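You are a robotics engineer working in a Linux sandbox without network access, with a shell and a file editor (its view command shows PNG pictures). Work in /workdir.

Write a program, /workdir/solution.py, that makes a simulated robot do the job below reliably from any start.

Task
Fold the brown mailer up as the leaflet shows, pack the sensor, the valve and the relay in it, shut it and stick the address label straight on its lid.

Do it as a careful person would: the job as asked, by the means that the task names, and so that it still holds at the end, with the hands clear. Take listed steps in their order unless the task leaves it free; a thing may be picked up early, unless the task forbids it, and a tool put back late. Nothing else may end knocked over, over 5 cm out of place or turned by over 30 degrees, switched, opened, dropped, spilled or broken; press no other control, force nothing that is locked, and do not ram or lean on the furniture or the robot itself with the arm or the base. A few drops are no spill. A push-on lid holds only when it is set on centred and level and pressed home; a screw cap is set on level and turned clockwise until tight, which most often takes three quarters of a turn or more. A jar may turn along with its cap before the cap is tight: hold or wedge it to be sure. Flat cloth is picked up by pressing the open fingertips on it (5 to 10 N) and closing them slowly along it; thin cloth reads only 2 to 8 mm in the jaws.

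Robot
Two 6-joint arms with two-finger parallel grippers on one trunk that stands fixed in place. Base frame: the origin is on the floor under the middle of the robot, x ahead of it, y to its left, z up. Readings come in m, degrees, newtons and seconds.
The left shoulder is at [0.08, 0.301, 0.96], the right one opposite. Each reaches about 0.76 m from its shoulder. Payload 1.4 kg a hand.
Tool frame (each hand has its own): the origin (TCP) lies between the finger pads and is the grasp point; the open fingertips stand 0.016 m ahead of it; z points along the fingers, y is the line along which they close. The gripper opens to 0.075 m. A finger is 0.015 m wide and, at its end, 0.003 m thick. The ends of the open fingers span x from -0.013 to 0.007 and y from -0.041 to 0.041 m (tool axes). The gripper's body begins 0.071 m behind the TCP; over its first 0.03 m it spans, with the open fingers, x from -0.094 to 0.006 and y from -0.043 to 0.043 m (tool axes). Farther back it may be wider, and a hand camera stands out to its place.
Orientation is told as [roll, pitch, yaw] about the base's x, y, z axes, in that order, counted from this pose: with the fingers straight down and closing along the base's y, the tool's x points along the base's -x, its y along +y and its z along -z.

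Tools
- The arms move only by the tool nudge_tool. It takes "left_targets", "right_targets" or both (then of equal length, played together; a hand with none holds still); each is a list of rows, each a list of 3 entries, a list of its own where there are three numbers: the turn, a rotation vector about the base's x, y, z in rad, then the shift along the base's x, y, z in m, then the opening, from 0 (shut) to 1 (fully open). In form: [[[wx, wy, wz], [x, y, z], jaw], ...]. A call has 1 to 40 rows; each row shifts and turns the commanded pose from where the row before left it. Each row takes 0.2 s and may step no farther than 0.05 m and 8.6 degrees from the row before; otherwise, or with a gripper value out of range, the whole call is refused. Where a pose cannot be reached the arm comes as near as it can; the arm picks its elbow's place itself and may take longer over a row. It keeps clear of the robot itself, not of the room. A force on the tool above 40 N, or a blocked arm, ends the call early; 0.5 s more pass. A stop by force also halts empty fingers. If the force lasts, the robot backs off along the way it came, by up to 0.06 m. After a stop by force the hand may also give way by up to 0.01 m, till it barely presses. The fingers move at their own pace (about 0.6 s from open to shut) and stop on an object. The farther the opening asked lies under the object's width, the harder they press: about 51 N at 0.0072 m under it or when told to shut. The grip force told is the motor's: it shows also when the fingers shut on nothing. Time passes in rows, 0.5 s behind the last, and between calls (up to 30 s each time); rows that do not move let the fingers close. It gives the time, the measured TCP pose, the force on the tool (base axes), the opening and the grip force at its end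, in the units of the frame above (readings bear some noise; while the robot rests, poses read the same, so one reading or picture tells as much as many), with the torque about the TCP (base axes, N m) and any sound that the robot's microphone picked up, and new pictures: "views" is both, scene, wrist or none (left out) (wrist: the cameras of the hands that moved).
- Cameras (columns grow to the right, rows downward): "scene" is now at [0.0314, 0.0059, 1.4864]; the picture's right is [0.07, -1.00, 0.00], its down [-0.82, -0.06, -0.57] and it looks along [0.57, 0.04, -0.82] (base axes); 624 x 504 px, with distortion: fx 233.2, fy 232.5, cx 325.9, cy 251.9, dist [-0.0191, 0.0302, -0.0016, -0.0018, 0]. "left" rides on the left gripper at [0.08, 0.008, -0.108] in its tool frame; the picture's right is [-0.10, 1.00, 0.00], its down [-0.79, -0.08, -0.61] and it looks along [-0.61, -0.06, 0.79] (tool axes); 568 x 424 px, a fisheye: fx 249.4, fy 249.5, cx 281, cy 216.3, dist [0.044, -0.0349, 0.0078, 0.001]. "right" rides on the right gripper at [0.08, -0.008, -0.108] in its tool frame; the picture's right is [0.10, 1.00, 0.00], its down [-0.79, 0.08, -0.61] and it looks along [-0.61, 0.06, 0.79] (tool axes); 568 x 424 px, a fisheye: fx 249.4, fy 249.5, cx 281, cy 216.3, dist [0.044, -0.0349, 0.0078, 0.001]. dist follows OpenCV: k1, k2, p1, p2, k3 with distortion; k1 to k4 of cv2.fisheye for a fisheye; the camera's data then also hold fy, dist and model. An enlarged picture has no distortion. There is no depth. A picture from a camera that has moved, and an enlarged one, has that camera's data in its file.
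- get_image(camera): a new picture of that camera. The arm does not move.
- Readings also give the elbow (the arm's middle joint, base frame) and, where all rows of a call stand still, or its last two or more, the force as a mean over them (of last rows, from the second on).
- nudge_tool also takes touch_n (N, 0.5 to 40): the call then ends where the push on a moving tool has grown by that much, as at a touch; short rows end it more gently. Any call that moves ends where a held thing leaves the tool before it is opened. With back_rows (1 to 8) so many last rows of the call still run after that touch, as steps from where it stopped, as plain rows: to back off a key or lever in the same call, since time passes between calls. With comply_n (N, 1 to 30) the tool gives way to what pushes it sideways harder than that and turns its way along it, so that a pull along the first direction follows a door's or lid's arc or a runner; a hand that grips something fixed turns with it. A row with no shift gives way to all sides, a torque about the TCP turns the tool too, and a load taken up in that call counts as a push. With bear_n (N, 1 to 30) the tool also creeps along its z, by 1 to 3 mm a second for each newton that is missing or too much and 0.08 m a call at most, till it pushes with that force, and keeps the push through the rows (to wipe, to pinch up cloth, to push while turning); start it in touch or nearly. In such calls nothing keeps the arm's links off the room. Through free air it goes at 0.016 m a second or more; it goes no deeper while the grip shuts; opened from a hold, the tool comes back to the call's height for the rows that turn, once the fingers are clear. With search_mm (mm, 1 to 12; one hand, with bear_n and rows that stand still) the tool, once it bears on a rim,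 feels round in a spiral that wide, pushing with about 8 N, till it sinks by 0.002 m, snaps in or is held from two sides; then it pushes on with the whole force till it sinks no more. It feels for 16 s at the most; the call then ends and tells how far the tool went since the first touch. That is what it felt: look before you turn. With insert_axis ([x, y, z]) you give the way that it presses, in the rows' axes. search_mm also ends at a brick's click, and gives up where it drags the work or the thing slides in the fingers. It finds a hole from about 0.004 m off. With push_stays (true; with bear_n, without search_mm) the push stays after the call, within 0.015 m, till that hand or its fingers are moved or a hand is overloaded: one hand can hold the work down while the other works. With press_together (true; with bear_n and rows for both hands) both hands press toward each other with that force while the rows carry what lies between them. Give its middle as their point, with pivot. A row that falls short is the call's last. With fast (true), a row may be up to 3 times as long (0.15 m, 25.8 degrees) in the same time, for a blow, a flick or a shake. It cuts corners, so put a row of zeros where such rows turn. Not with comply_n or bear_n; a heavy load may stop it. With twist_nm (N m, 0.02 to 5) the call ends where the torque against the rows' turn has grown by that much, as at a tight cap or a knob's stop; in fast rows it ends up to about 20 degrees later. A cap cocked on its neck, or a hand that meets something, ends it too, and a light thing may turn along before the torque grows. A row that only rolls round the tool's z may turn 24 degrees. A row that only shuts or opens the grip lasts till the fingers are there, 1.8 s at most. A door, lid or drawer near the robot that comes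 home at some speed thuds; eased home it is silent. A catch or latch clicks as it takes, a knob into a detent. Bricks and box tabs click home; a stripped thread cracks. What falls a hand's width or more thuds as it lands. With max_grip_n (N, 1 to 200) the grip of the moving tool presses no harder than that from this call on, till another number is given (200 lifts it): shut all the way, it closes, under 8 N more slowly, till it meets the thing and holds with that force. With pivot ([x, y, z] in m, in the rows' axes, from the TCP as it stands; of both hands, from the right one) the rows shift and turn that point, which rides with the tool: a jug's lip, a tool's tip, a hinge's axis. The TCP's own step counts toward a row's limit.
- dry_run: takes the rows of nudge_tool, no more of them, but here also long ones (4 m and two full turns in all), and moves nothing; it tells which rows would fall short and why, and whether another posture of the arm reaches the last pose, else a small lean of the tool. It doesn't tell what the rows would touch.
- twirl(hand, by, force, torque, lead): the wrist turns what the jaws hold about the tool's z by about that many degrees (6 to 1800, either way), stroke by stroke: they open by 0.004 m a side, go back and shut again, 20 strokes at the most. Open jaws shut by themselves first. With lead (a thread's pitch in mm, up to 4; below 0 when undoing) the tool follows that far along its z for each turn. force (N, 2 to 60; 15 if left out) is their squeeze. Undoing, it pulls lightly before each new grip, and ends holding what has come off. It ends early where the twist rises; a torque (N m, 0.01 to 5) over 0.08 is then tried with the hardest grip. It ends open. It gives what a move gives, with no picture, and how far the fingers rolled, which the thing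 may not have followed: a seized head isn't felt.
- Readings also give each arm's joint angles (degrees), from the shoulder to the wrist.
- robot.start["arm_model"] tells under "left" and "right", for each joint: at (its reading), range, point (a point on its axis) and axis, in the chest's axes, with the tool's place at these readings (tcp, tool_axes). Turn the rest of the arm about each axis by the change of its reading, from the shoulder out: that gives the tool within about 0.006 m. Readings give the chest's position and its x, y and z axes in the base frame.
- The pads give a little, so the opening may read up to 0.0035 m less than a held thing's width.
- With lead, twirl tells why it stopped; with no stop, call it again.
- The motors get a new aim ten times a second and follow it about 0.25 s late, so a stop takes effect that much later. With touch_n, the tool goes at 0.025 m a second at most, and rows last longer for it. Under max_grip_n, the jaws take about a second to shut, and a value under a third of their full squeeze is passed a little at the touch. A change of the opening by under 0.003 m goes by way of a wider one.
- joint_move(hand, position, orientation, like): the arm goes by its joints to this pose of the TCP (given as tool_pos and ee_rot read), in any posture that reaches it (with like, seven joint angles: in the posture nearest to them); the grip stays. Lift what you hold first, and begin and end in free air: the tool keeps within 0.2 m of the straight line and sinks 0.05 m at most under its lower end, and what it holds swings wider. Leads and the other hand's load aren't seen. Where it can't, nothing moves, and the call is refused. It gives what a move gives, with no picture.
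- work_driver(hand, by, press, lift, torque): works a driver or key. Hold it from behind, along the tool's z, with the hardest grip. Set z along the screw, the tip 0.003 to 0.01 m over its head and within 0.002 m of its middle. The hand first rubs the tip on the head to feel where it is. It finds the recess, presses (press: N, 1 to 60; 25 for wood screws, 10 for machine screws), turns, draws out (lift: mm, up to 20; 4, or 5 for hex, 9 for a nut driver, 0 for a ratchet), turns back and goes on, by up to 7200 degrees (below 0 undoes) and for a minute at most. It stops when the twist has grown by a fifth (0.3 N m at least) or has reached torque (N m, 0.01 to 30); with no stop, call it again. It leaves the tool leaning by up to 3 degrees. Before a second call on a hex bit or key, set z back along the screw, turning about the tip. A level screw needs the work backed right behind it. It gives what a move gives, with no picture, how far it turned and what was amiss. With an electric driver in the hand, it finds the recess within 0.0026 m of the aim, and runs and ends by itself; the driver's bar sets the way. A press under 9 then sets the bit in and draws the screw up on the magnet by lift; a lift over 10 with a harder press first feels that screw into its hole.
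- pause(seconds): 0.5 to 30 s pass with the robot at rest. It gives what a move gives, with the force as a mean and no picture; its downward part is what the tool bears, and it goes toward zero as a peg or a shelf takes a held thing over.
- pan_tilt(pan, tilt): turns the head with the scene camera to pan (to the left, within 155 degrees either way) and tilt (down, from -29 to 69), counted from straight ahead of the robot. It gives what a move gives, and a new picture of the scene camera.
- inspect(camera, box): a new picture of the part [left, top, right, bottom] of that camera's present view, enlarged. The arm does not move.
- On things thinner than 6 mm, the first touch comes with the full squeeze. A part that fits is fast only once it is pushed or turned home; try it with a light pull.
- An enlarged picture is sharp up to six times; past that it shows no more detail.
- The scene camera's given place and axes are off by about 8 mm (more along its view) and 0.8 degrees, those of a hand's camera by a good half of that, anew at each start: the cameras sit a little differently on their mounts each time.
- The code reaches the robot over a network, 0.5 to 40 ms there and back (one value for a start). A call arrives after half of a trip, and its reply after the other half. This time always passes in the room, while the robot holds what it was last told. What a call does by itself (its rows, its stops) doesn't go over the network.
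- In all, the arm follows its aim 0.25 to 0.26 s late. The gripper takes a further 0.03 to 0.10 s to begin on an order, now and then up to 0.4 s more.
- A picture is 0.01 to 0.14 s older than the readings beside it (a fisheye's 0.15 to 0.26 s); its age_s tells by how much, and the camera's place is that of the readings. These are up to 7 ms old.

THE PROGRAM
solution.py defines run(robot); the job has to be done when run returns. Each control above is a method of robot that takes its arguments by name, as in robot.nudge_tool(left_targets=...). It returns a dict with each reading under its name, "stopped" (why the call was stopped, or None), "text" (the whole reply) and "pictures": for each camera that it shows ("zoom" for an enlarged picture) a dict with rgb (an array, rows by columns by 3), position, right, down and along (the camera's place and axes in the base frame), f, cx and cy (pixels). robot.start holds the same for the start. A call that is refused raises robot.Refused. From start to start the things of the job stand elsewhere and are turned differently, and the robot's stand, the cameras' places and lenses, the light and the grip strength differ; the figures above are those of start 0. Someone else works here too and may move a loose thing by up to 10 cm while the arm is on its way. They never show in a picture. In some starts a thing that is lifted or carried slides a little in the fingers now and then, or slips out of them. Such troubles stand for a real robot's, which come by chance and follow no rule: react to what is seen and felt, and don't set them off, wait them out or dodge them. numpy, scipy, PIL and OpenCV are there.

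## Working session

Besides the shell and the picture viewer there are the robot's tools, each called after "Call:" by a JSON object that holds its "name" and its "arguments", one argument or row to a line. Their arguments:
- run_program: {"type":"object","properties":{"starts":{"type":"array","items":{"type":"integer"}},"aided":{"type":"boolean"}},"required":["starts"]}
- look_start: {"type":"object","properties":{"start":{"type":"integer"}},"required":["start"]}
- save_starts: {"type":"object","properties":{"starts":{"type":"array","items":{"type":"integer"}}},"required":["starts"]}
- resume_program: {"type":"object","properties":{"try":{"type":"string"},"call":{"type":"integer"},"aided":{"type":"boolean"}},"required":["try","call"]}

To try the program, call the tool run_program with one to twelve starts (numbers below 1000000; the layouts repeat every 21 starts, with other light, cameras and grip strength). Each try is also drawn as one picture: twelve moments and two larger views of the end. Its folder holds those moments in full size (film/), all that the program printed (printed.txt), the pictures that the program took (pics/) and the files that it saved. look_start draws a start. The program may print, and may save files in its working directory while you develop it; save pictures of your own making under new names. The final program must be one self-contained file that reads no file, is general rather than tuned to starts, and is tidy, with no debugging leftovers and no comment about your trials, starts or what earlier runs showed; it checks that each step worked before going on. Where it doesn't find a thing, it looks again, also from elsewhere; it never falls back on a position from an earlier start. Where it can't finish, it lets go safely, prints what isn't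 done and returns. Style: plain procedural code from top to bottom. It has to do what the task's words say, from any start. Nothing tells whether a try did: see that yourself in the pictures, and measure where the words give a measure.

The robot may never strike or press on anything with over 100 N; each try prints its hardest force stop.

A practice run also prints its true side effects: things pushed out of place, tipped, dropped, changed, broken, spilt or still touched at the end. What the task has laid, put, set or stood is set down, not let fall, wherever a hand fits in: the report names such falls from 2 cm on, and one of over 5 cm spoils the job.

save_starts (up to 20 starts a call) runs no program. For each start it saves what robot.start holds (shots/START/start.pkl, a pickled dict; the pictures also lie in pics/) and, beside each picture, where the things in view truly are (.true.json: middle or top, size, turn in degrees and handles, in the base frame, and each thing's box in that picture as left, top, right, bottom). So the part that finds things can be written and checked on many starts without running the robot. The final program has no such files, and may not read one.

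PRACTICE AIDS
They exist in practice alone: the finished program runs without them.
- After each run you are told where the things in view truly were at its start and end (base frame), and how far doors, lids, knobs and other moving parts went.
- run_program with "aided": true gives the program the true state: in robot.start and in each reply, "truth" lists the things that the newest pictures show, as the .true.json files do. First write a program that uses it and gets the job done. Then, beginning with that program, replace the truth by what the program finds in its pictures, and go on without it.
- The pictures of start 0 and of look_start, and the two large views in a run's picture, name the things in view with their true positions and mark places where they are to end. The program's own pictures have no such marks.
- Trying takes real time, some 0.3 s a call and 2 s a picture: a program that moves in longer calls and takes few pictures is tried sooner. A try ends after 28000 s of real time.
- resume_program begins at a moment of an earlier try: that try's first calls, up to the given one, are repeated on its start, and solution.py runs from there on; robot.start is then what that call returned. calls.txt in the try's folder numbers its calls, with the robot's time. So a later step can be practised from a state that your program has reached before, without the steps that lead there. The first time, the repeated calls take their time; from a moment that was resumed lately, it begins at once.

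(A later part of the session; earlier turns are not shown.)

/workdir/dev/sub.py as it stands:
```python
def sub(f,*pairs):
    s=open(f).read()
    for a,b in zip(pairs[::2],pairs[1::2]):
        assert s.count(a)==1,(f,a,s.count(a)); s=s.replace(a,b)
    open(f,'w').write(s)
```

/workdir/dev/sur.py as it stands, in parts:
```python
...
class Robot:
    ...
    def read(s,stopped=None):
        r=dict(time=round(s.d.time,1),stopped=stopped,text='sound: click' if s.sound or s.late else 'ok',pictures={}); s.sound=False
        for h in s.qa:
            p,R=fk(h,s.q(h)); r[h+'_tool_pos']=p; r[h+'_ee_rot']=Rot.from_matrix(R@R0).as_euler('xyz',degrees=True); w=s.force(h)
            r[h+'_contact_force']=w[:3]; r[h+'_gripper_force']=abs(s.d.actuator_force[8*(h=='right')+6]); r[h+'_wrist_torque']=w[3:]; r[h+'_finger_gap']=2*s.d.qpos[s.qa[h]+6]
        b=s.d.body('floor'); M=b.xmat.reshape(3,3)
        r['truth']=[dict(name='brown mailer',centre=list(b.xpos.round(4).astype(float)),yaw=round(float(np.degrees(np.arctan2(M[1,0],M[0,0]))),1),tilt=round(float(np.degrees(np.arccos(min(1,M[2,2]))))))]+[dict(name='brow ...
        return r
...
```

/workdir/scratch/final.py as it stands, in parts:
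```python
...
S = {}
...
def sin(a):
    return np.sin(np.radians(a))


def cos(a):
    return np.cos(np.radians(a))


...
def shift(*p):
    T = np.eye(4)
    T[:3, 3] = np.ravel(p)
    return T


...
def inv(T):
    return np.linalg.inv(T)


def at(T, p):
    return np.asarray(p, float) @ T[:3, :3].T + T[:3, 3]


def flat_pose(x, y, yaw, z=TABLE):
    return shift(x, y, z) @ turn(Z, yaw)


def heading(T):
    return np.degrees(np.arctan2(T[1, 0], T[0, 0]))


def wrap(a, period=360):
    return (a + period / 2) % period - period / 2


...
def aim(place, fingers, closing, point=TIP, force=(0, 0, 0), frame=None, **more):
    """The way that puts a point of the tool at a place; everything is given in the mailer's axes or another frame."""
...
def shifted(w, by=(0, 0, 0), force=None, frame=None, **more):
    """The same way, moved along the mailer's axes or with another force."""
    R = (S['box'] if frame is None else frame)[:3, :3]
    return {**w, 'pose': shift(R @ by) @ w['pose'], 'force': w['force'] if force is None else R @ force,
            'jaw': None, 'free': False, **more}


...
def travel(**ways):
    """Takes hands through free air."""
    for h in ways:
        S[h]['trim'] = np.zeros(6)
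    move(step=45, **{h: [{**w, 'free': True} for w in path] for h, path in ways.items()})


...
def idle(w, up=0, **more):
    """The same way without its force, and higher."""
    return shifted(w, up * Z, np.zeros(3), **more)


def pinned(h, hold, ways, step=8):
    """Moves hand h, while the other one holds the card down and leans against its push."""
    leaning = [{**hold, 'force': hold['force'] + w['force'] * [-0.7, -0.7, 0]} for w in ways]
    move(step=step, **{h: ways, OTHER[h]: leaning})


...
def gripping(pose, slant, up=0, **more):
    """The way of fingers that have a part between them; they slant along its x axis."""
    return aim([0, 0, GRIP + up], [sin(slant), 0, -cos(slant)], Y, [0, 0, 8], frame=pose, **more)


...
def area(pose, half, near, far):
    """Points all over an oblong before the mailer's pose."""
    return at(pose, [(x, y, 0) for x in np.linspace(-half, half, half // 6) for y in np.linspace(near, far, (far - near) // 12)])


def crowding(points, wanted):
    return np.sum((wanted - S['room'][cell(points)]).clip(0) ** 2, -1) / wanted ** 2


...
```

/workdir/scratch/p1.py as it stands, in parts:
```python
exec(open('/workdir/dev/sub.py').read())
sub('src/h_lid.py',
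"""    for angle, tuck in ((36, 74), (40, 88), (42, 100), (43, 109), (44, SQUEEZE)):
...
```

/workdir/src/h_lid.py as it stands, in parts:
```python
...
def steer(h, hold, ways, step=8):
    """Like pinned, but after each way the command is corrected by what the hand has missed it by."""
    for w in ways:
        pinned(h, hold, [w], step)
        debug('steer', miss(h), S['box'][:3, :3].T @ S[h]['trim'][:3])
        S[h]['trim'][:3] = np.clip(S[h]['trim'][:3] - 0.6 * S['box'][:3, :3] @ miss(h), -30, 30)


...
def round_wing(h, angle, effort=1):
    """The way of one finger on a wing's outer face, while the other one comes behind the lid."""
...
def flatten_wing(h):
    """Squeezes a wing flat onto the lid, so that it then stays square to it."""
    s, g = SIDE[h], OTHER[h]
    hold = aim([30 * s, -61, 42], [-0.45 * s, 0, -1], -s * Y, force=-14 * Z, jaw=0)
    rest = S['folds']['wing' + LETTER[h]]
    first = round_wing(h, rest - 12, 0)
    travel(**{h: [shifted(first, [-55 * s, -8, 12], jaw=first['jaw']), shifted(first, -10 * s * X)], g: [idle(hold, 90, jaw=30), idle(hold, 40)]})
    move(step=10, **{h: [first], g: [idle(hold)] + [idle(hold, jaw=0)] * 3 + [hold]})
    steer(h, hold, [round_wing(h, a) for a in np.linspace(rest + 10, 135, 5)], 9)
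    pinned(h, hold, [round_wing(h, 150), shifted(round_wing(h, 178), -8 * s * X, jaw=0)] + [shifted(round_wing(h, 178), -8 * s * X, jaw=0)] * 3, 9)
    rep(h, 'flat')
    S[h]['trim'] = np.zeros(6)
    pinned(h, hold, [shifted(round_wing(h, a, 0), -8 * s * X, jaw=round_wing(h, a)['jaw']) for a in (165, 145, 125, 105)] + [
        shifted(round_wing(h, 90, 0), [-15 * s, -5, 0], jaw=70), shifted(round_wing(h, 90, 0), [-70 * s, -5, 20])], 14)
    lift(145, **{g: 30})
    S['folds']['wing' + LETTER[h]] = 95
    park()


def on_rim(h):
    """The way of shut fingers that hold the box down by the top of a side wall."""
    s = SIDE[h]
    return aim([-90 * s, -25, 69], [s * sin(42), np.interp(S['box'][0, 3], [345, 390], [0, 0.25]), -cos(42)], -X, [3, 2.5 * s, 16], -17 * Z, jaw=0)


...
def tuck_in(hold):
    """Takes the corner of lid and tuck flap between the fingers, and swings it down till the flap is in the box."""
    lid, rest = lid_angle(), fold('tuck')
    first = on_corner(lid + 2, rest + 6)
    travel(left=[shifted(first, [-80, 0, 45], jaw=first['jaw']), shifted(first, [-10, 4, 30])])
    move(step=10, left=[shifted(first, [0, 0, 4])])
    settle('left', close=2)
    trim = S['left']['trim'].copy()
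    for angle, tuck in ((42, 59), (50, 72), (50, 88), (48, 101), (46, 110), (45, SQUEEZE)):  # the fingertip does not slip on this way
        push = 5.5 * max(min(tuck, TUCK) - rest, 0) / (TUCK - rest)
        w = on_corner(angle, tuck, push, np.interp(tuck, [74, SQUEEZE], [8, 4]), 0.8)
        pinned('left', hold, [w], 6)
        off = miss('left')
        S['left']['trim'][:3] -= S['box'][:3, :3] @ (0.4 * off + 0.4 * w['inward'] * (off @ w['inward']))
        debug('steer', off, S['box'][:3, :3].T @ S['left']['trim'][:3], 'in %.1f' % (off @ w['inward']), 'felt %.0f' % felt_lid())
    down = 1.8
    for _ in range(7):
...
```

```bash
cd /workdir && cat src/g_parts.py
```

```text
# ---------------------------------------------------------------- the table

def cell(p):
    """The row and column of places in a picture from above."""
    return tuple(np.moveaxis(np.clip((np.asarray(p)[..., :2] - (100, -700)) / 3, 0, (266, 466)).round().astype(int), -1, 0))


def blank_outline(pose):
    return at(pose, np.vstack([points[0][::3] for points, _ in RIMS.values()]))


def spots(places, radius):
    """A picture from above of all that is near some places."""
    free = np.ones((267, 467), np.uint8)
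    free[cell(places)] = 0
    return 3 * cv2.distanceTransform(free, cv2.DIST_L2, 5) < radius


def find_table():
    """The table's front and left edge: the first straight borders outward from the blank."""
    log = np.log(from_above(S['view'], scene_camera(S['view']), S['view']['rgb'][..., 0].astype(np.float32)) + 6)
    log[spots(blank_outline(S['box']), 45)] = np.nan
    row, column = cell(at(S['box'], [0, 50, 0]))

    def border(strip):
        step = strip[2:] - strip[:-2]
        alike = np.maximum((step > 0.055).sum(1), (step < -0.055).sum(1))
        return 3 * np.argmax(np.r_[alike > np.maximum(0.6 * np.isfinite(step).sum(1), 45), True])

    strip = log[:row + 31, max(column - 130, 0):column + 150]
    first = max(row + 15 - border(strip[::-1]) // 3, 0)
    darkening = np.ma.median(np.ma.masked_invalid(strip[2:] - strip[:-2])[first:first + 25], 1)
    S['front'] = 115 + 3 * (first + darkening.argmax())
    first = cell([S['front'] + 30, 0])[0]
    S['edge'] = -700 + 3 * column + border(log[first:first + 150, column:].T)


def on_table(place, inside):
    return S['front'] + inside < place[0] < S['front'] + 680 and S['edge'] - 1000 + inside < place[1] < S['edge'] - inside


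def map_room(parts):
    """How far each place is from the things on the table that are neither the blank nor a part."""
    log = np.log(from_above(S['view'], scene_camera(S['view']), S['view']['rgb'].astype(np.float32).mean(2)) + 6)
    busy = abs(cv2.GaussianBlur(log, (0, 0), 1) - cv2.GaussianBlur(log, (0, 0), 2.5)) > 0.05
    x, y = np.mgrid[100:900:3, -700:700:3]
    busy &= (x > S['front'] + 20) & (y < S['edge'] - 20) & (y > S['edge'] - 970)
    floor = np.mgrid[-230:231:6, -124:300:6].reshape(2, -1).T
    floor = np.c_[floor, 0 * floor[:, 0]][FLAT[floor[:, 1] + 150, floor[:, 0] + 250] > 0]
    busy &= ~spots(at(S['box'], floor), 20) & ~spots([p[:3, 3] for p in parts], 70)
    busy |= np.maximum.accumulate(busy & (x > S['front'] + 460))
    S['room'] = np.minimum(3 * cv2.distanceTransform((~busy).astype(np.uint8), cv2.DIST_L2, 5), 200).round()


# ---------------------------------------------------------------- finding the parts
# A part's own axes: the origin is on the table under the place to grip, x runs along it.

# The height of each part, its width, and its patches from above: colour, middle, length and width.
PARTS = {'valve': (18, 27, [('dark', 28, 28, 26), ('pale', -14, 56, 27)]),
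         'relay': (21, 28, [('orange', -2.5, 30, 28), ('dark', 15, 5, 28)]),
         'sensor': (17, 42, [('blue', 0, 50, 42), ('pale', 0, 37, 22)])}


def colours(pic):
    """How blue, orange, dark and pale each pixel is, from 0 to 1, beside the table round it."""
    log = np.log(cv2.GaussianBlur(pic['rgb'].astype(np.float32), (0, 0), 0.6) + 6)
    grey = (abs(pic['warm']) < 0.1) & (pic['valid'] > 0)
    grey &= log[..., 1] > np.percentile(log[..., 1][grey], 70) - 0.35
    small = cv2.resize(np.dstack([log[..., 1] * grey, grey]).astype(np.float32), None, fx=0.125, fy=0.125, interpolation=cv2.INTER_AREA)
    total, share = np.moveaxis(cv2.resize(cv2.GaussianBlur(small, (0, 0), 4), grey.shape[::-1]), -1, 0)
    light = log[..., 1] - (total + 0.01 * np.median(log[..., 1][grey])) / (share + 0.01)
    redder = log[..., 0] - log[..., 1]
    redder = (redder - np.median(redder[grey])) * pic['valid']
    plain = np.interp(abs(pic['warm']), [0.25, 0.4], [1, 0]) * pic['valid']
    maps = dict(blue=np.interp(pic['warm'], [-0.6, -0.35], [1, 0]) * pic['valid'],
                orange=np.interp(redder, [0.24, 0.31], [0, 1]),
                dark=np.interp(light, [-0.8, -0.5], [1, 0]) * plain, pale=np.interp(light, [-0.2, 0.05], [0, 1]) * plain,
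                light=np.exp(light))
    return {k: m.astype(np.float32) for k, m in maps.items()}


def part_picture(name, yaw, foot):
    """The colours of a part as they show on the plane of its top, where its foot appears shifted; 1.5 mm a pixel."""
    patches = PARTS[name][2]
    picture = np.zeros((81, 81), np.uint8)
    for drop, shown in ((foot, [i for i, p in enumerate(patches) if p[3] > 25]), (0, range(len(patches)))):
        for i in shown:
            _, x, length, width = patches[i]
            top = at(turn(Z, yaw), [(x + a * length / 2, b * width / 2, 0) for a in (1, -1) for b in (1, -1)])[:, :2]
            hull = cv2.convexHull(((np.vstack([top, top + drop])[:, ::-1] / 1.5 + 40) * 8).astype(np.int32))
            cv2.fillConvexPoly(picture, hull, 0 if np.any(drop) and patches[i][0] == 'pale' else i + 1, shift=3)
    return {k: np.isin(picture, [i + 1 for i, p in enumerate(patches) if p[0] == k]).astype(np.float32) for k, *_ in patches}


def valve_ports(light, yaw):
    """How well each place of a picture from above shows the valve's row of three dark ports."""
    x, y = np.mgrid[-60:61:1.5, -60:61:1.5]
    u, v = x * cos(yaw) + y * sin(yaw) + 14, y * cos(yaw) - x * sin(yaw)
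    body = ((abs(u) < 24) & (abs(v) < 11)).astype(np.float32)
    ports = np.interp(np.hypot(wrap(u, 16.8), v), [3.5, 6.5], [0, 1])
    ports = (body * (ports - ports[body > 0].mean())).astype(np.float32)
    total, squares, fit = (cv2.matchTemplate(a, b, cv2.TM_CCORR) for a, b in ((light, body), (light ** 2, body), (light, ports)))
    return fit / np.linalg.norm(ports) / np.sqrt((squares - total ** 2 / body.sum()).clip(0) + 2)


def without_fingers(h):
    """A picture of a hand's camera, in which the open fingers do not count."""
    pic = picture(h)
    finger = np.vstack([FINGER_EDGE, [(7, 52, -24), (7, 67, -46), (7, 67, -62), (7, 40, -62), (-96, 40, -62), (-72, 67, -46)]])
    for points in (finger, finger * [1, -1, 1], [(x, y, z) for x in (-96, 7) for y in (-50, 0, 50) for z in (-62, -110)]):
        hull = cv2.convexHull(project(pic, at(inv(S[h]['mount']), points)).astype(np.int32))
        cv2.fillConvexPoly(pic['valid'], hull, 0)
    pic['valid'] = cv2.erode(pic['valid'], np.ones((9, 9), np.uint8))
    return pic


def see_part(name, pic, camera, least, near=None):
    """The pose of a part in a picture, where it fits at least so well; or None."""
    height, _, patches = PARTS[name]
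    maps = colours(pic)
    _, _, boxes, middles = cv2.connectedComponentsWithStats((from_above(pic, camera, maps[patches[0][0]], height) > 0.5).astype(np.uint8))
    places = [np.array([100 + 3 * i, -700 + 3 * j]) for (*_, area), (j, i) in zip(boxes, middles) if 20 < area < 500]
    if near is not None:
        places = [p for p in places + [near[:2, 3]] if np.linalg.norm(p - near[:2, 3]) < 130]
    found = [(least, None)]
    for place in [np.r_[p, TABLE + height] for p in places if on_table(p, 20)]:
        x, y = np.mgrid[-105:106:1.5, -105:106:1.5]
        px = project(pic, at(inv(camera), place + np.stack([x, y, 0 * x], -1)))
        seen = {k: sample(m, px) for k, m in maps.items()}
        foot = (camera[:2, 3] - place[:2]) * height / (camera[2, 3] - TABLE)

        def fit(yaw):
            score = 0
            for k, shape in part_picture(name, yaw, foot).items():
                weight, rim = (0.4, 0) if k == 'pale' else (1, 4)
                shape = shape - 0.6 * (cv2.dilate(shape, np.ones((2 * rim + 1, 2 * rim + 1))) - shape)
                worth = np.sqrt(shape.clip(0).sum())
                score = score + np.dstack([cv2.matchTemplate(seen[k], shape, cv2.TM_CCORR) / worth, np.full((61, 61), worth)]) * weight
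            score = score[..., 0] / score[..., 1]
            _, best, _, (j, i) = cv2.minMaxLoc(0.35 * score + 0.5 * valve_ports(seen['light'], yaw) if name == 'valve' else score)
            return best, place[0] + 1.5 * (i - 30), place[1] + 1.5 * (j - 30), yaw

        rough = max(fit(yaw) for yaw in range(0, 360, 15))[3]
        best, x, y, yaw = max(fit(rough + d) for d in range(-9, 10, 3))
        debug('part', name, round(best, 2), round(x), round(y), yaw)
        found.append((best, flat_pose(x, y, yaw)))
    return max(found, key=lambda f: f[0])[1]


def find_parts(*names):
    """Finds parts with the scene camera: on the left first, then all over the table with the arms aside."""
    missing = list(names)
    for least in (0.52, 0.4):
        for x, y, half in ((480, 270, 340), (480, 330, 300), (450, 0, 250), (480, -300, 320), (680, 150, 300)):
            pic = enlarged([x, y, TABLE], half)
            for name in list(missing):
                part = see_part(name, pic, scene_camera(pic), least)
                if part is not None:
                    S['parts'][name] = part
                    missing.remove(name)
            if not missing:
                return
            travel(**{h: [aside(h)] for h in SIDE})
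    raise Failed('the %s is not to be seen' % missing[0])


# ---------------------------------------------------------------- carrying the parts

HAND = np.array([(x, y, z) for x in (-96, -45, 7) for y in (-48, 48) for z in (-62, -84)] + [(0, -42, 16), (0, 42, 16)]
                + [(x, 0, -120) for x in (50, 80, 105)] + [(x, y, z) for x in (-80, -10) for y in (-35, 35) for z in (-140, -200, -260)])
GRIP = 13.5  # how high over its foot a part is gripped
SLOTS = {'valve': (-48, 8, 19), 'relay': (48, 6, -19), 'sensor': (0, 6, 0)}  # where each lies in the box, and how the hand leans there


def gripping(pose, slant, up=0, **more):
    """The way of fingers that have a part between them; they slant along its x axis."""
    return aim([0, 0, GRIP + up], [sin(slant), 0, -cos(slant)], Y, [0, 0, 8], frame=pose, **more)


def unhindered(h, ways):
    """Whether a hand passes these ways clear of the standing box, the feeder, the leaflet and what stands beside the table."""
    path = [ways[0]] + [w for a, b in zip(ways, ways[1:]) for w in between(h, a, {**b, 'free': True}, 45)]
    points = np.vstack([at(w['pose'], HAND) for w in path])
    x, y, z = at(inv(S['box']), points).T
    near_box = (abs(x) < 105) & (abs(y) < 72) & (z < 85) | (abs(x) < 150) & (y > 50) & (y < 110) & (z < 260)
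    crowded = (S['room'][cell(points)] < 6) & (z < np.where(points[:, 0] > S['front'] + 480, 300, 90))
    beside = (points[:, 1] > S['edge'] + 20) & (points[:, 0] > S['front'] + 160) & (z < 260)
    return all(leeway(h, w['pose']) > 4 for w in ways) and not np.any(crowded | beside | near_box & (S['folds'].get('back', 0) > 45))


def route_to(goal, slant):
    """The ways that take a held part over its place; into the box they lead over the left wall."""
    if goal[2, 3] < TABLE + 1:
        return [gripping(goal, slant, 60)]
    level = S['box'] @ flat_pose(0, 0, 90, 0)
    return [gripping(S['box'] @ flat_pose(-215, -10, 90, 0), slant, 90), gripping(level @ shift(0, -at(inv(S['box']), goal[:3, 3])[0], 0), slant, 90)]


def plan_grip(name, goal):
    """The hand, the part's pose as the jaws will turn it, and the slant, with which it can go to a goal; or None."""
    boxed = goal[2, 3] > TABLE + 1
    options = [(abs(skew) + abs(slant - (35 if boxed else 15)) / 2 + 25 * (spin % 180 > 0) + 60 * (h == 'right'), h, spin + skew, slant)
               for h in (['left'] if boxed else SIDE) for spin in range(0, 360, 90 if name == 'relay' and not boxed else 180)
               for skew in (0, 12, -12, 24, -24) for slant in (range(30, 46, 5) if boxed else range(0, 61, 10))]
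    for _, h, spin, slant in sorted(options):
        part = S['parts'][name] @ turn(Z, spin)
        ways = [ready(h), gripping(part, slant, 60), gripping(part, slant), gripping(part, slant, 60)] + route_to(goal, slant)[:1]
        if unhindered(h, ways + [gripping(goal, slant)] * (not boxed)):
            return h, part, slant


def drag_part(name, goal):
    """Drags a part that cannot be gripped toward a goal, with shut fingers on the far half of its top."""
    toward = unit((goal - S['parts'][name])[:3, 3] * [1, 1, 0])
    place = S['parts'][name][:3, 3] - 6 * toward
    length = np.clip(np.linalg.norm(goal[:2, 3] - place[:2]), 40, 110)
    radial = np.degrees(np.arctan2(place[1] - 300, place[0] - 60))
    for swing, slant, roll in itertools.product((0, -25, 25, -50, 50), (30, 40, 50, 57, 64), (0, 60, -60, 90, -90)):
        frame = flat_pose(*place[:2], radial + swing)
        fingers, pull = np.array([sin(slant), 0, -cos(slant)]), frame[:3, :3].T @ toward
        ways = [aim(along * pull + (PARTS[name][0] + up) * Z, fingers, at(turn(fingers, roll), Y), [6 * cos(roll), 0, 16],
                    force * (0.5 * pull * (along > 0) - Z), frame, jaw=0)
                for along, up, force in ((50, 80, 0), (0, 20, 0), (0, 0, 0), (0, 0, 4), (5, 0, 4), (length, 0, 4), (length, 0, 0), (length + 10, 60, 0))]
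        if unhindered('left', [ready('left')] + ways):
            debug('drag', swing, slant, roll)
            travel(left=[ready('left')] + ways[:2])
            settle('left', close=2)
            move(step=10, left=ways[2:4])
            rep('left')
            move(step=10, left=ways[4:])
            travel(left=[ready('left')])
            return
    raise Failed('the %s is out of reach' % name)


def come_over(name, goal):
    """Brings a hand over a part and follows the part if it has moved; returns the grip, or None where there is none."""
    for _ in range(3):
        plan = plan_grip(name, goal)
        if plan is None:
            return None
        h, part, slant = plan
        debug('carry', name, h, slant, round(heading(part)))
        travel(**{h: [ready(h), gripping(part, slant, 60, jaw=OPEN)]})
        seen = see_part(name, without_fingers(h), hand_camera(h), 0.39, part)
        debug('seen', None if seen is None else ((inv(S['parts'][name]) @ seen)[:2, 3], round(wrap(heading(seen) - heading(S['parts'][name]), 180))))
        if seen is not None and np.linalg.norm((seen - part)[:2, 3]) < 15 and abs(wrap(heading(seen) - heading(S['parts'][name]), 180)) < 25:
            return h, shift(*(seen - part)[:2, 3], 0) @ part, slant
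        travel(**{h: [ready(h), parked(h)]})
        find_parts(name)
    plan = plan_grip(name, goal)
    if plan is not None:
        travel(**{plan[0]: [ready(plan[0]), gripping(*plan[1:], 60, jaw=OPEN)]})
    return plan


def lower(h, goal, slant):
    """Lowers a held part onto its place, and tries a little to each side where it lands on something."""
    for aside in (0, 7, -7):
        place = goal @ shift(0, aside, 0)
        move(step=12, **{h: [gripping(place, slant, 30)]})
        settle(h, close=3, tries=2)
        move(step=6, **{h: [gripping(place, slant), gripping(place, slant, force=-Z)]})
        rep(h, 'down')
        if miss(h)[2] < 8:
            break
    move(rest=2, **{h: [gripping(place, slant, jaw=gap(h) + 8)]})
    S['carried'] = None
    move(step=12, **{h: [gripping(place, slant, 25)]})


def carry(name, goal):
    """Picks a part up and sets it down at a goal; tells whether it got there."""
    plan = come_over(name, goal)
    if plan is None:
        return False
    h, part, slant = plan
    width = PARTS[name][1]
    move(step=12, **{h: [gripping(part, slant, 30, jaw=width + 30), gripping(part, slant, 12)]})
    settle(h, close=3, tries=1)
    move(step=5, **{h: [gripping(part, slant)]})
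    move(rest=3, **{h: [gripping(part, slant, jaw=0)]})
    S['carried'] = plan
    rep(h, 'grip')
    move(step=15, **{h: [gripping(part, slant, 60)]})
    route = route_to(goal, slant)
    for passed, w in enumerate(route + [None]):
        if gap(h) < 10:
            S['carried'] = None
            travel(**{h: [S[h]['way']] + route[:passed][::-1] + [ready(h)]})
            return False
        if w:
            travel(**{h: [w]})
    lower(h, goal, slant)
    move(step=15, **{h: route[-1:]})
    travel(**{h: route[::-1] + [ready(h)]})
    return True


def free_place(name, taken):
    """A pose near the left arm, away from the places that are taken."""
    others = [p[:3, 3] for other, p in S['parts'].items() if other != name]
    x, y = np.mgrid[100:900:3, -700:700:3]
    free = ~taken & (S['room'] > 70) & (x > S['front'] + 60) & (y < S['edge'] - 55) & (np.hypot(x - 60, y - 300) < 620)
    for p in others:
        free &= np.hypot((x - p[0]) / 105, (y - p[1]) / 85) > 1
    if not free.any():
        raise Failed('there is no room for the %s' % name)
    best = np.argmin(np.where(free, np.hypot(x - 520, y - 330), 1e9))
    return flat_pose(x.flat[best], y.flat[best], 0)


def put_aside(name, taken):
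    """Sets a part down near the left arm, or drags it closer where there is no grip for that."""
    goal = free_place(name, taken)
    if plan_grip(name, goal) is None:
        drag_part(name, goal)
    else:
        carry(name, goal)


def clear_away(taken):
    """Takes the parts off the places that the blank and the hands need."""
    for _ in range(10):
        name = next((name for name, part in S['parts'].items() if taken[cell(part[:3, 3])]), None)
        if name is None:
            return
        put_aside(name, cv2.dilate(taken.astype(np.uint8), np.ones((7, 7))) > 0)
        park()
        find_parts(*PARTS)
    raise Failed('the parts cannot be cleared away')


def in_box(part):
    x, y, _ = at(inv(S['box']), part[:3, 3])
    return abs(x) < 85 and abs(y) < 58


def pack(name):
    """Lays a part in its place in the box."""
    x, y, lean = SLOTS[name]
    for _ in range(6):
        find_parts(name)
        if in_box(S['parts'][name]):
            return
        goal = S['box'] @ flat_pose(x, y, 90, CARD + abs(lean) / 5) @ turn(X, lean, GRIP * Z)
        if plan_grip(name, goal) is None:
            put_aside(name, spots(area(S['box'], 170, -130, 400), 60))
            done = False
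        else:
            done = carry(name, goal)
        check(5, lid=4)
        pic = enlarged(at(S['box'], [0, 0, 20]), 200)
        part = see_part(name, pic, scene_camera(pic), 0.4, goal)
        debug('packed', name, done, None if part is None else (at(inv(S['box']), part[:3, 3])[:2], round(heading(inv(S['box']) @ part))), parts_truth())
        if done and part is not None and in_box(part):
            S['parts'][name] = part
            return
    raise Failed('the %s cannot be packed' % name)


# ---------------------------------------------------------------- bringing the blank into place

MIDDLE = shift(0, 35, 0)  # the point round which it is turned


def area(pose, half, near, far):
    """Points all over an oblong before the mailer's pose."""
    return at(pose, [(x, y, 0) for x in np.linspace(-half, half, half // 6) for y in np.linspace(near, far, (far - near) // 12)])


def crowding(points, wanted):
    return np.sum((wanted - S['room'][cell(points)]).clip(0) ** 2, -1) / wanted ** 2


def work_pose():
    """Where the blank can be folded with room for the hands, and with the fewest parts in the way."""
    def cost(pose):
        x, y = pose[:2, 3]
        hands = np.vstack([area(pose, 320, -55, 85), area(pose, 190, -85, 200)])
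        return 30 * crowding(hands, 10) + 10 * crowding(blank_outline(pose), 10) + abs(y) + 3 * max(y + 400 - S['edge'], 0) - x

    return min((flat_pose(max(x, S['front'] + 100), y, -90) for x in (383, 389, 395) for y in range(-100, 141, 10)), key=cost)


def swept_by(route):
    """The blank's outline at the stations of a route of (x, y, yaw) of its middle."""
    stations = np.vstack([np.linspace(a, b, 10) for a, b in zip(route, route[1:])])
    outline = blank_outline(inv(MIDDLE))[::2, :2] @ [1, 1j]
    points = outline * np.exp(1j * np.radians(stations[:, 2:])) + (stations[:, :2] @ [1, 1j])[:, None]
    return np.stack([points.real, points.imag], -1)


def station(pose):
    return np.array([*(pose @ MIDDLE)[:2, 3], heading(pose)])


def plan_route(goal):
    """The route to a pose that keeps the blank off the feeder and the leaflet, straight or by way of a place to turn."""
    def cost(route):
        swept = swept_by(route)
        left = max(swept[..., 1].max() + 150 - S['edge'], 0)
        return 5 * crowding(swept, 18).max() + left / 10 + len(route) + abs(np.diff(route, axis=0)).sum() / 100

    a, b = station(S['box']), station(goal)
    short = wrap(b[2] - a[2])
    routes = []
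    for spin in [short] + [short - 360 * np.sign(short)] * bool(abs(short) > 100):
        end = np.r_[b[:2], a[2] + spin]
        routes += [np.array([a, end])] + [np.array([a] + [(x, y, a[2] + t * spin) for t in turns] + [end])
                                         for x in range(int(b[0]) - 30, int(b[0]) + 60, 30) for y in range(-120, 151, 30)
                                         for turns in ([0], [0.5], [1], [0, 1])]
    return min(routes, key=cost)


def solid_spot(point):
    """The nearest place on the flat blank that is clear of its edges, creases and slots."""
    plain = cv2.dilate(FLAT, np.ones((33, 39))) == cv2.erode(FLAT, np.ones((33, 39)))
    places = np.argwhere(plain & (FLAT > 0))[:, ::-1] - (250, 150)
    return places[np.linalg.norm(places - point[:2], axis=1).argmin()]


def slide(goal):
    """Drags the blank toward (x, y, yaw) with the shut fingers of both hands, turning it by 50 degrees at the most."""
    start = station(S['box'])
    spin = wrap(goal[2] - start[2])
    path = np.r_[goal[:2] - start[:2], spin] / (abs(spin) // 50 + 1)

    def pressing(h, t, down, drag=0):
        s = SIDE[h]
        spot = solid_spot(at(MIDDLE @ turn(Z, -start[2] - 0.5 * path[2]), [0, 100 * s, 0]))
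        places = [at(flat_pose(*(start + u * path)) @ inv(MIDDLE), [*spot, CARD + 1]) for u in (t, t + 0.01)]
        radial = (places[0] - [60, 300 * s, 0]) * [1, 1, 0]
        fingers = unit(radial) * np.clip((np.linalg.norm(radial) - 420) / 250, 0, 0.8) - Z
        return aim(places[0], fingers, at(turn(Z, (t - 0.5) * path[2]), Y), frame=np.eye(4), jaw=0,
                   force=down * (drag * unit(places[1] - places[0]) - Z))

    travel(**{h: [shifted(pressing(h, 0, 0), 90 * Z, jaw=0), shifted(pressing(h, 0, 0), 20 * Z)] for h in SIDE})
    move(step=8, **{h: [pressing(h, 0, 0), pressing(h, 0, 7)] for h in SIDE})
    move(step=15, rest=1, **{h: [pressing(h, t, 7, 0.55) for t in np.linspace(0, 1, 6)] for h in SIDE})
    lift(left=0, right=0)
    S['box'] = flat_pose(*(start + path)) @ inv(MIDDLE)
    park()
    look(moved=25, half=330)


def slide_to(stop, slack):
    for _ in range(11):
        off = stop - station(S['box'])
        if max(np.linalg.norm(off[:2]) / 12, abs(wrap(off[2])) / 3.5) < slack:
            return
        slide(stop)
    raise Failed('the blank does not slide into place')


def place_blank():
    """Clears the parts away and slides the blank to where it is to be folded."""
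    goal = S['place'] = work_pose()
    route = plan_route(goal)
    debug('route', route)
    later = S['later'] = shutting_pose(goal)
    hands = np.vstack([area(goal, 285, -45, 20), area(goal, 170, -130, 125), area(later, 165, -130, 400), blank_outline(goal)])
    clear_away(spots(swept_by(route), 55) | spots(hands, 50))
    for stop in route[1:-1]:
        slide_to(stop, 2)
    slide_to(route[-1], 1)


def shutting_pose(pose):
    """Where the box is packed and shut."""
    x = max(418, S['front'] + 72)
    y = min(range(-100, 141, 10), key=lambda y: 30 * crowding(area(flat_pose(x, y, -90), 125, -85, 85), 10) + abs(y - np.interp(pose[1, 3], [20, 60], [-30, 10])))
    return flat_pose(x, y, -90)


def drag_box(goal, slack=1):
    """Takes the box to a pose by its front wall."""
    for _ in range(3):
        if max(np.linalg.norm((goal - S['box'])[:2, 3]) / 10, abs(wrap(heading(goal) - heading(S['box']))) / 2.5) < slack:
            return
        h = 'left' if S['box'][1, 3] > 60 else 'right'
        hold = on_front_wall(h, 0)
        travel(**{h: [idle(hold, 90, jaw=36), idle(hold, 45)]})
        move(step=12, **{h: [hold] + [{**hold, 'jaw': 0}] * 4})
        pull = 0.6 * unit((goal - S['box'])[:3, 3])
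        S['box'] = goal
        move(step=10, rest=1, **{h: [{**on_front_wall(h, 0), 'force': pull}]})
        lift(90, **{h: 36})
        park()
        look(moved=8, unsure={'lid': 4})


def on_front_wall(h, down):
    return aim([-30 * SIDE[h], -61, 42], [0.45 * SIDE[h], 0, -1], SIDE[h] * Y, force=-down * Z)
```

```bash
cd /workdir && cat > scratch/p2.py <<'EOF'
exec(open('/workdir/dev/sub.py').read())
sub('src/g_parts.py',
"""    return [gripping(S['box'] @ flat_pose(-215, -10, 90, 0), slant, 90), gripping(level @ shift(0, -at(inv(S['box']), goal[:3, 3])[0], 0), slant, 90)]
""","""    across = at(inv(S['box']), goal[:3, 3])[0]
    return [gripping(S['box'] @ flat_pose(x, y, 90, 0), slant, 90) for x, y in ((-215, -10), (across, 0))]
""",
"""    level = S['box'] @ flat_pose(0, 0, 90, 0)
""","",
"""                for along, up, force in ((50, 80, 0), (0, 20, 0), (0, 0, 0), (0, 0, 4), (5, 0, 4), (length, 0, 4), (length, 0, 0), (length + 10, 60, 0))]
""","""                for along, up, force in stroke]
""",
"""    for swing, slant, roll in itertools""","""    stroke = ((50, 80, 0), (0, 20, 0), (0, 0, 0), (0, 0, 4), (5, 0, 4), (length, 0, 4), (length, 0, 0), (length + 10, 60, 0))
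    for swing, slant, roll in itertools""",
"""        if seen is not None and np.linalg.norm((seen - part)[:2, 3]) < 15 and abs(wrap(heading(seen) - heading(S['parts'][name]), 180)) < 25:
""","""        near = seen is not None and np.linalg.norm((seen - part)[:2, 3]) < 15
        if near and abs(wrap(heading(seen) - heading(S['parts'][name]), 180)) < 25:
""",
"""    y = min(range(-100, 141, 10), key=lambda y: 30 * crowding(area(flat_pose(x, y, -90), 125, -85, 85), 10) + abs(y - np.interp(pose[1, 3], [20, 60], [-30, 10])))
""","""    liked = np.interp(pose[1, 3], [20, 60], [-30, 10])
    y = min(range(-100, 141, 10), key=lambda y: 30 * crowding(area(flat_pose(x, y, -90), 125, -85, 85), 10) + abs(y - liked))
""")
sub('src/h_lid.py',
"""    steer(h, hold, [round_wing(h, a) for a in np.linspace(rest + 10, 135, 5)], 9)
    pinned(h, hold, [round_wing(h, 150), shifted(round_wing(h, 178), -8 * s * X, jaw=0)] + [shifted(round_wing(h, 178), -8 * s * X, jaw=0)] * 3, 9)
""","""    steer(h, hold, [round_wing(h, a) for a in np.linspace(rest + 10, 135, 5)], 9)
    pinned(h, hold, [round_wing(h, 150)] + [shifted(round_wing(h, 178), -8 * s * X, jaw=0)] * 4, 9)
""",
"""    travel(**{h: [shifted(first, [-55 * s, -8, 12], jaw=first['jaw']), shifted(first, -10 * s * X)], g: [idle(hold, 90, jaw=30), idle(hold, 40)]})
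""","""    travel(**{h: [shifted(first, [-55 * s, -8, 12], jaw=first['jaw']), shifted(first, -10 * s * X)],
              g: [idle(hold, 90, jaw=30), idle(hold, 40)]})
""",
"""    return aim([-90 * s, -25, 69], [s * sin(42), np.interp(S['box'][0, 3], [345, 390], [0, 0.25]), -cos(42)], -X, [3, 2.5 * s, 16], -17 * Z, jaw=0)
""","""    ahead = np.interp(S['box'][0, 3], [345, 390], [0, 0.25])
    return aim([-90 * s, -25, 69], [s * sin(42), ahead, -cos(42)], -X, [3, 2.5 * s, 16], -17 * Z, jaw=0)
""",
"  # the fingertip does not slip on this way","  # the lid yields first, to spare friction")
EOF
python3 scratch/p2.py && python3 dev/final.py && python3 -c "
import ast;ast.parse(open('/workdir/solution.py').read())" && (python3 -m pyflakes solution.py 2>/dev/null || echo no pyflakes); cp solution.py scratch/final_071.py
```

```text
2331 lines; long: []
no pyflakes
```

Call:
{"name": "run_program", "arguments": {
  "starts": [20,66,73,69,77,84,65,79,81,64,70,72],
  "aided": false
}}

```text
start 20: the program ran to its end; ended at 969 s after 512 calls; force stops 0; side effects: none; picture: runs/071_start20/film.png
truly, at the start (base frame, m): brown mailer middle [0.443, 0.078, 0.741], turned -99.0 degrees; sensor middle [0.377, 0.333, 0.748], turned 36.0 degrees; brown mailer inside top [0.447, 0.077, 0.743], turned -99.0 degrees; valve middle [0.493, 0.398, 0.749], turned 166.0 degrees; relay middle [0.555, 0.332, 0.75], turned -152.0 degrees; address label middle [0.535, -0.276, 0.815], turned -124.0 degrees; brown mailer right front ear middle [0.335, -0.022, 0.741], turned to -0.0 degrees (shut 90.0, open 0.0); brown mailer front wall middle [0.353, 0.093, 0.741], turned to 0.0 degrees (shut 90.0, open 0.0); brown mailer right outer wall middle [0.422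, -0.046, 0.741], turned to -0.0 degrees (shut 90.0, open 0.0); brown mailer right wall top middle [0.417, -0.082, 0.741], turned to 0.0 degrees (shut 90.0, open 0.0); brown mailer right inner wall middle [0.411, -0.116, 0.741], turned to 0.0 degrees (shut 90.0, open 0.0); brown mailer right back ear middle [0.513, -0.051, 0.741], turned to 0.0 degrees (shut 90.0, open 0.0); brown mailer left front ear middle [0.373, 0.208, 0.741], turned to -0.0 degrees (shut 90.0, open 0.0); brown mailer back wall middle [0.533, 0.063, 0.741], turned to -0.0 degrees (shut 90.0, open 0.0); brown mailer left outer wall middle [0.464, 0.202, 0.741], turned to -0.0 degrees (shut 90.0, open 0.0); brown mailer right lid wing middle [0.605, -0.056, 0.741], turned to 0.0 degrees (shut 90.0, open 0.0)
truly, at the end (base frame, m): brown mailer middle [0.402, -0.007, 0.741], turned -91.0 degrees; address label middle [0.408, -0.031, 0.806], turned -91.0 degrees; brown mailer right wall top middle [0.4, -0.097, 0.807], turned to 89.0 degrees (shut 90.0, open 0.0); label feeder middle [0.567, -0.297, 0.777], turned -124.0 degrees; brown mailer right front ear middle [0.366, -0.096, 0.774], turned to 89.5 degrees (shut 90.0, open 0.0); brown mailer right outer wall middle [0.4, -0.1, 0.774], turned to 89.5 degrees (shut 90.0, open 0.0); brown mailer right inner wall middle [0.4, -0.093, 0.775], turned to 90.4 degrees (shut 90.0, open 0.0); brown mailer right lid wing middle [0.408, -0.088, 0.78], turned to 91.9 degrees (shut 90.0, open 0.0); brown mailer left wall top middle [0.404, 0.083, 0.807], turned to 88.0 degrees (shut 90.0, open 0.0); brown mailer left front ear middle [0.37, 0.084, 0.774], turned to 89.5 degrees (shut 90.0, open 0.0); brown mailer right back ear middle [0.436, -0.098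, 0.775], turned to 89.5 degrees (shut 90.0, open 0.0); brown mailer left outer wall middle [0.404, 0.087, 0.774], turned to 89.5 degrees (shut 90.0, open 0.0); brown mailer left inner wall middle [0.404, 0.079, 0.775], turned to 91.4 degrees (shut 90.0, open 0.0); brown mailer left lid wing middle [0.412, 0.075, 0.78], turned to 89.1 degrees (shut 90.0, open 0.0); brown mailer left back ear middle [0.44, 0.082, 0.775], turned to 89.5 degrees (shut 90.0, open 0.0); brown mailer front wall middle [0.342, -0.005, 0.774], turned to 87.3 degrees (shut 90.0, open 0.0)
truly, parts that move: brown mailer right front ear turns from 90 (shut) to 0 (open) degrees: -0 at the start, -77.6 to 172 on the way, 89.5 at the end; brown mailer front wall turns from 90 (shut) to 0 (open) degrees: 0 at the start, 0 to 161.5 on the way, 87.3 at the end; brown mailer right outer wall turns from 90 (shut) to 0 (open) degrees: -0 at the start, -0 to 90.4 on the way, 89.5 at the end; brown mailer right wall top turns from 90 (shut) to 0 (open) degrees: 0 at the start, 0 to 91 on the way, 89 at the end; brown mailer right inner wall turns from 90 (shut) to 0 (open) degrees: 0 at the start, 0 to 110 on the way, 90.4 at the end; brown mailer right back ear turns from 90 (shut) to 0 (open) degrees: 0 at the start, 0 to 172 on the way, 89.5 at the end; brown mailer left front ear turns from 90 (shut) to 0 (open) degrees: -0 at the start, -77.6 to 172 on the way, 89.5 at the end; brown mailer back wall turns from 90 (shut) to 0 (open) degrees: -0 at the start, -1 to 91.2 on the way, 84.2 at the end
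The label lies 6 mm and 0.6 degrees off its place.
The mailer is folded, packed, shut and labelled.

start 66: the program ran to its end; ended at 999 s after 509 calls; force stops 0; side effects: none; picture: runs/071_start66/film.png
truly, at the start (base frame, m): brown mailer middle [0.54, -0.035, 0.742], turned 41.0 degrees; sensor middle [0.515, 0.316, 0.748], turned 94.0 degrees; brown mailer inside top [0.537, -0.032, 0.743], turned 41.0 degrees; valve middle [0.604, 0.206, 0.749], turned 36.0 degrees; relay middle [0.438, 0.277, 0.75], turned 106.0 degrees; address label middle [0.356, -0.446, 0.815], turned -78.0 degrees; brown mailer left back ear middle [0.393, -0.042, 0.742], turned to -0.0 degrees (shut 90.0, open 0.0); brown mailer left inner wall middle [0.39, -0.163, 0.742], turned to 0.0 degrees (shut 90.0, open 0.0); brown mailer left wall top middle [0.417, -0.14, 0.741], turned to 0.0 degrees (shut 90.0, open 0.0); brown mailer left outer wall middle [0.444, -0.117, 0.742], turned to -0.0 degrees (shut 90.0, open 0.0); brown mailer left lid wing middle [0.341, 0.034, 0.742], turned to 0.1 degrees (shut 90.0, open 0.0); brown mailer back wall middle [0.48, 0.034, 0.742], turned to -0.0 degrees (shut 90.0, open 0.0); brown mailer left front ear middle [0.51, -0.179, 0.742], turned to -0.0 degrees (shut 90.0, open 0.0); brown mailer lid middle [0.422, 0.103, 0.742], turned to 0.0 degrees (shut 90.0, open 0.0); brown mailer tuck flap middle [0.366, 0.168, 0.742], turned to 0.0 degrees (shut 90.0, open 0.0); brown mailer front wall middle [0.599, -0.105, 0.742], turned to 0.0 degrees (shut 90.0, open 0.0)
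truly, at the end (base frame, m): brown mailer middle [0.398, -0.024, 0.741], turned -92.0 degrees; address label middle [0.394, -0.044, 0.806], turned -91.0 degrees; label feeder middle [0.392, -0.438, 0.777], turned -78.0 degrees; brown mailer right wall top middle [0.394, -0.115, 0.807], turned to 88.8 degrees (shut 90.0, open 0.0); brown mailer right front ear middle [0.36, -0.113, 0.774], turned to 89.6 degrees (shut 90.0, open 0.0); brown mailer right outer wall middle [0.394, -0.118, 0.774], turned to 89.6 degrees (shut 90.0, open 0.0); brown mailer right inner wall middle [0.395, -0.111, 0.775], turned to 90.6 degrees (shut 90.0, open 0.0); brown mailer right lid wing middle [0.398, -0.106, 0.78], turned to 91.4 degrees (shut 90.0, open 0.0); brown mailer left wall top middle [0.402, 0.066, 0.807], turned to 87.1 degrees (shut 90.0, open 0.0); brown mailer left front ear middle [0.367, 0.067, 0.774], turned to 89.5 degrees (shut 90.0, open 0.0); brown mailer left outer wall middle [0.402, 0.069, 0.774], turned to 89.6 degrees (shut 90.0, open 0.0); brown mailer left inner wall middle [0.402, 0.062, 0.775], turned to 92.2 degrees (shut 90.0, open 0.0); brown mailer left lid wing middle [0.405, 0.057, 0.78], turned to 90.8 degrees (shut 90.0, open 0.0); brown mailer front wall middle [0.337, -0.022, 0.774], turned to 85.9 degrees (shut 90.0, open 0.0); brown mailer lid middle [0.401, -0.025, 0.804], turned to 93.4 degrees (shut 90.0, open 0.0); brown mailer tuck flap middle [0.343, -0.022, 0.773], turned to 85.9 degrees (shut 90.0, open 0.0)
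truly, parts that move: brown mailer left back ear turns from 90 (shut) to 0 (open) degrees: -0 at the start, -0 to 172 on the way, 89.5 at the end; brown mailer left inner wall turns from 90 (shut) to 0 (open) degrees: 0 at the start, 0 to 106.2 on the way, 92.2 at the end; brown mailer left wall top turns from 90 (shut) to 0 (open) degrees: 0 at the start, -0.1 to 99.5 on the way, 87.1 at the end; brown mailer left outer wall turns from 90 (shut) to 0 (open) degrees: -0 at the start, -0 to 90.4 on the way, 89.6 at the end; brown mailer left lid wing turns from 90 (shut) to 0 (open) degrees: 0.1 at the start, 0.1 to 172 on the way, 90.8 at the end; brown mailer back wall turns from 90 (shut) to 0 (open) degrees: -0 at the start, -1.2 to 91.2 on the way, 88.9 at the end; brown mailer left front ear turns from 90 (shut) to 0 (open) degrees: -0 at the start, -78.5 to 172 on the way, 89.5 at the end; brown mailer lid turns from 90 (shut) to 0 (open) degrees: 0 at the start, -21.4 to 93.4 on the way, 93.4 at the end
The label lies 5 mm and 1.1 degrees off its place.
The mailer is folded, packed, shut and labelled.

start 73: the program ran to its end; ended at 1027 s after 525 calls; force stops 0; side effects: none; picture: runs/071_start73/film.png
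truly, at the start (base frame, m): brown mailer middle [0.495, 0.05, 0.741], turned 144.0 degrees; sensor middle [0.477, 0.463, 0.748], turned -39.0 degrees; brown mailer inside top [0.493, 0.046, 0.743], turned 144.0 degrees; valve middle [0.413, 0.331, 0.749], turned 20.0 degrees; relay middle [0.593, 0.321, 0.75], turned 124.0 degrees; address label middle [0.558, -0.38, 0.815], turned -82.0 degrees; brown mailer right lid wing middle [0.302, -0.036, 0.741], turned to -0.0 degrees (shut 90.0, open 0.0); brown mailer right front ear middle [0.454, 0.191, 0.741], turned to -0.0 degrees (shut 90.0, open 0.0); brown mailer right inner wall middle [0.335, 0.165, 0.741], turned to -0.0 degrees (shut 90.0, open 0.0); brown mailer tuck flap middle [0.338, -0.167, 0.741], turned to -0.0 degrees (shut 90.0, open 0.0); brown mailer lid middle [0.389, -0.098, 0.741], turned to -0.0 degrees (shut 90.0, open 0.0); brown mailer right wall top middle [0.364, 0.144, 0.741], turned to -0.0 degrees (shut 90.0, open 0.0); brown mailer right back ear middle [0.348, 0.045, 0.741], turned to -0.0 degrees (shut 90.0, open 0.0); brown mailer right outer wall middle [0.393, 0.123, 0.741], turned to -0.0 degrees (shut 90.0, open 0.0); brown mailer back wall middle [0.441, -0.025, 0.741], turned to -0.0 degrees (shut 90.0, open 0.0); brown mailer left lid wing middle [0.474, -0.16, 0.741], turned to 0.0 degrees (shut 90.0, open 0.0)
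truly, at the end (base frame, m): brown mailer middle [0.383, -0.011, 0.741], turned -89.0 degrees; address label middle [0.389, -0.038, 0.806], turned -90.0 degrees; brown mailer right wall top middle [0.384, -0.102, 0.807], turned to 87.6 degrees (shut 90.0, open 0.0); brown mailer right front ear middle [0.348, -0.102, 0.775], turned to 89.5 degrees (shut 90.0, open 0.0); brown mailer right outer wall middle [0.384, -0.105, 0.774], turned to 89.5 degrees (shut 90.0, open 0.0); brown mailer right inner wall middle [0.384, -0.098, 0.775], turned to 91.8 degrees (shut 90.0, open 0.0); brown mailer right lid wing middle [0.393, -0.093, 0.78], turned to 91.3 degrees (shut 90.0, open 0.0); brown mailer left wall top middle [0.382, 0.079, 0.807], turned to 87.8 degrees (shut 90.0, open 0.0); label feeder middle [0.595, -0.375, 0.777], turned -82.0 degrees; brown mailer right back ear middle [0.42, -0.101, 0.775], turned to 89.5 degrees (shut 90.0, open 0.0); brown mailer left front ear middle [0.346, 0.078, 0.775], turned to 89.5 degrees (shut 90.0, open 0.0); brown mailer left outer wall middle [0.382, 0.082, 0.774], turned to 89.5 degrees (shut 90.0, open 0.0); brown mailer left inner wall middle [0.382, 0.075, 0.775], turned to 91.6 degrees (shut 90.0, open 0.0); brown mailer left lid wing middle [0.391, 0.07, 0.78], turned to 90.7 degrees (shut 90.0, open 0.0); brown mailer left back ear middle [0.418, 0.079, 0.775], turned to 89.5 degrees (shut 90.0, open 0.0); brown mailer front wall middle [0.321, -0.012, 0.774], turned to 84.3 degrees (shut 90.0, open 0.0)
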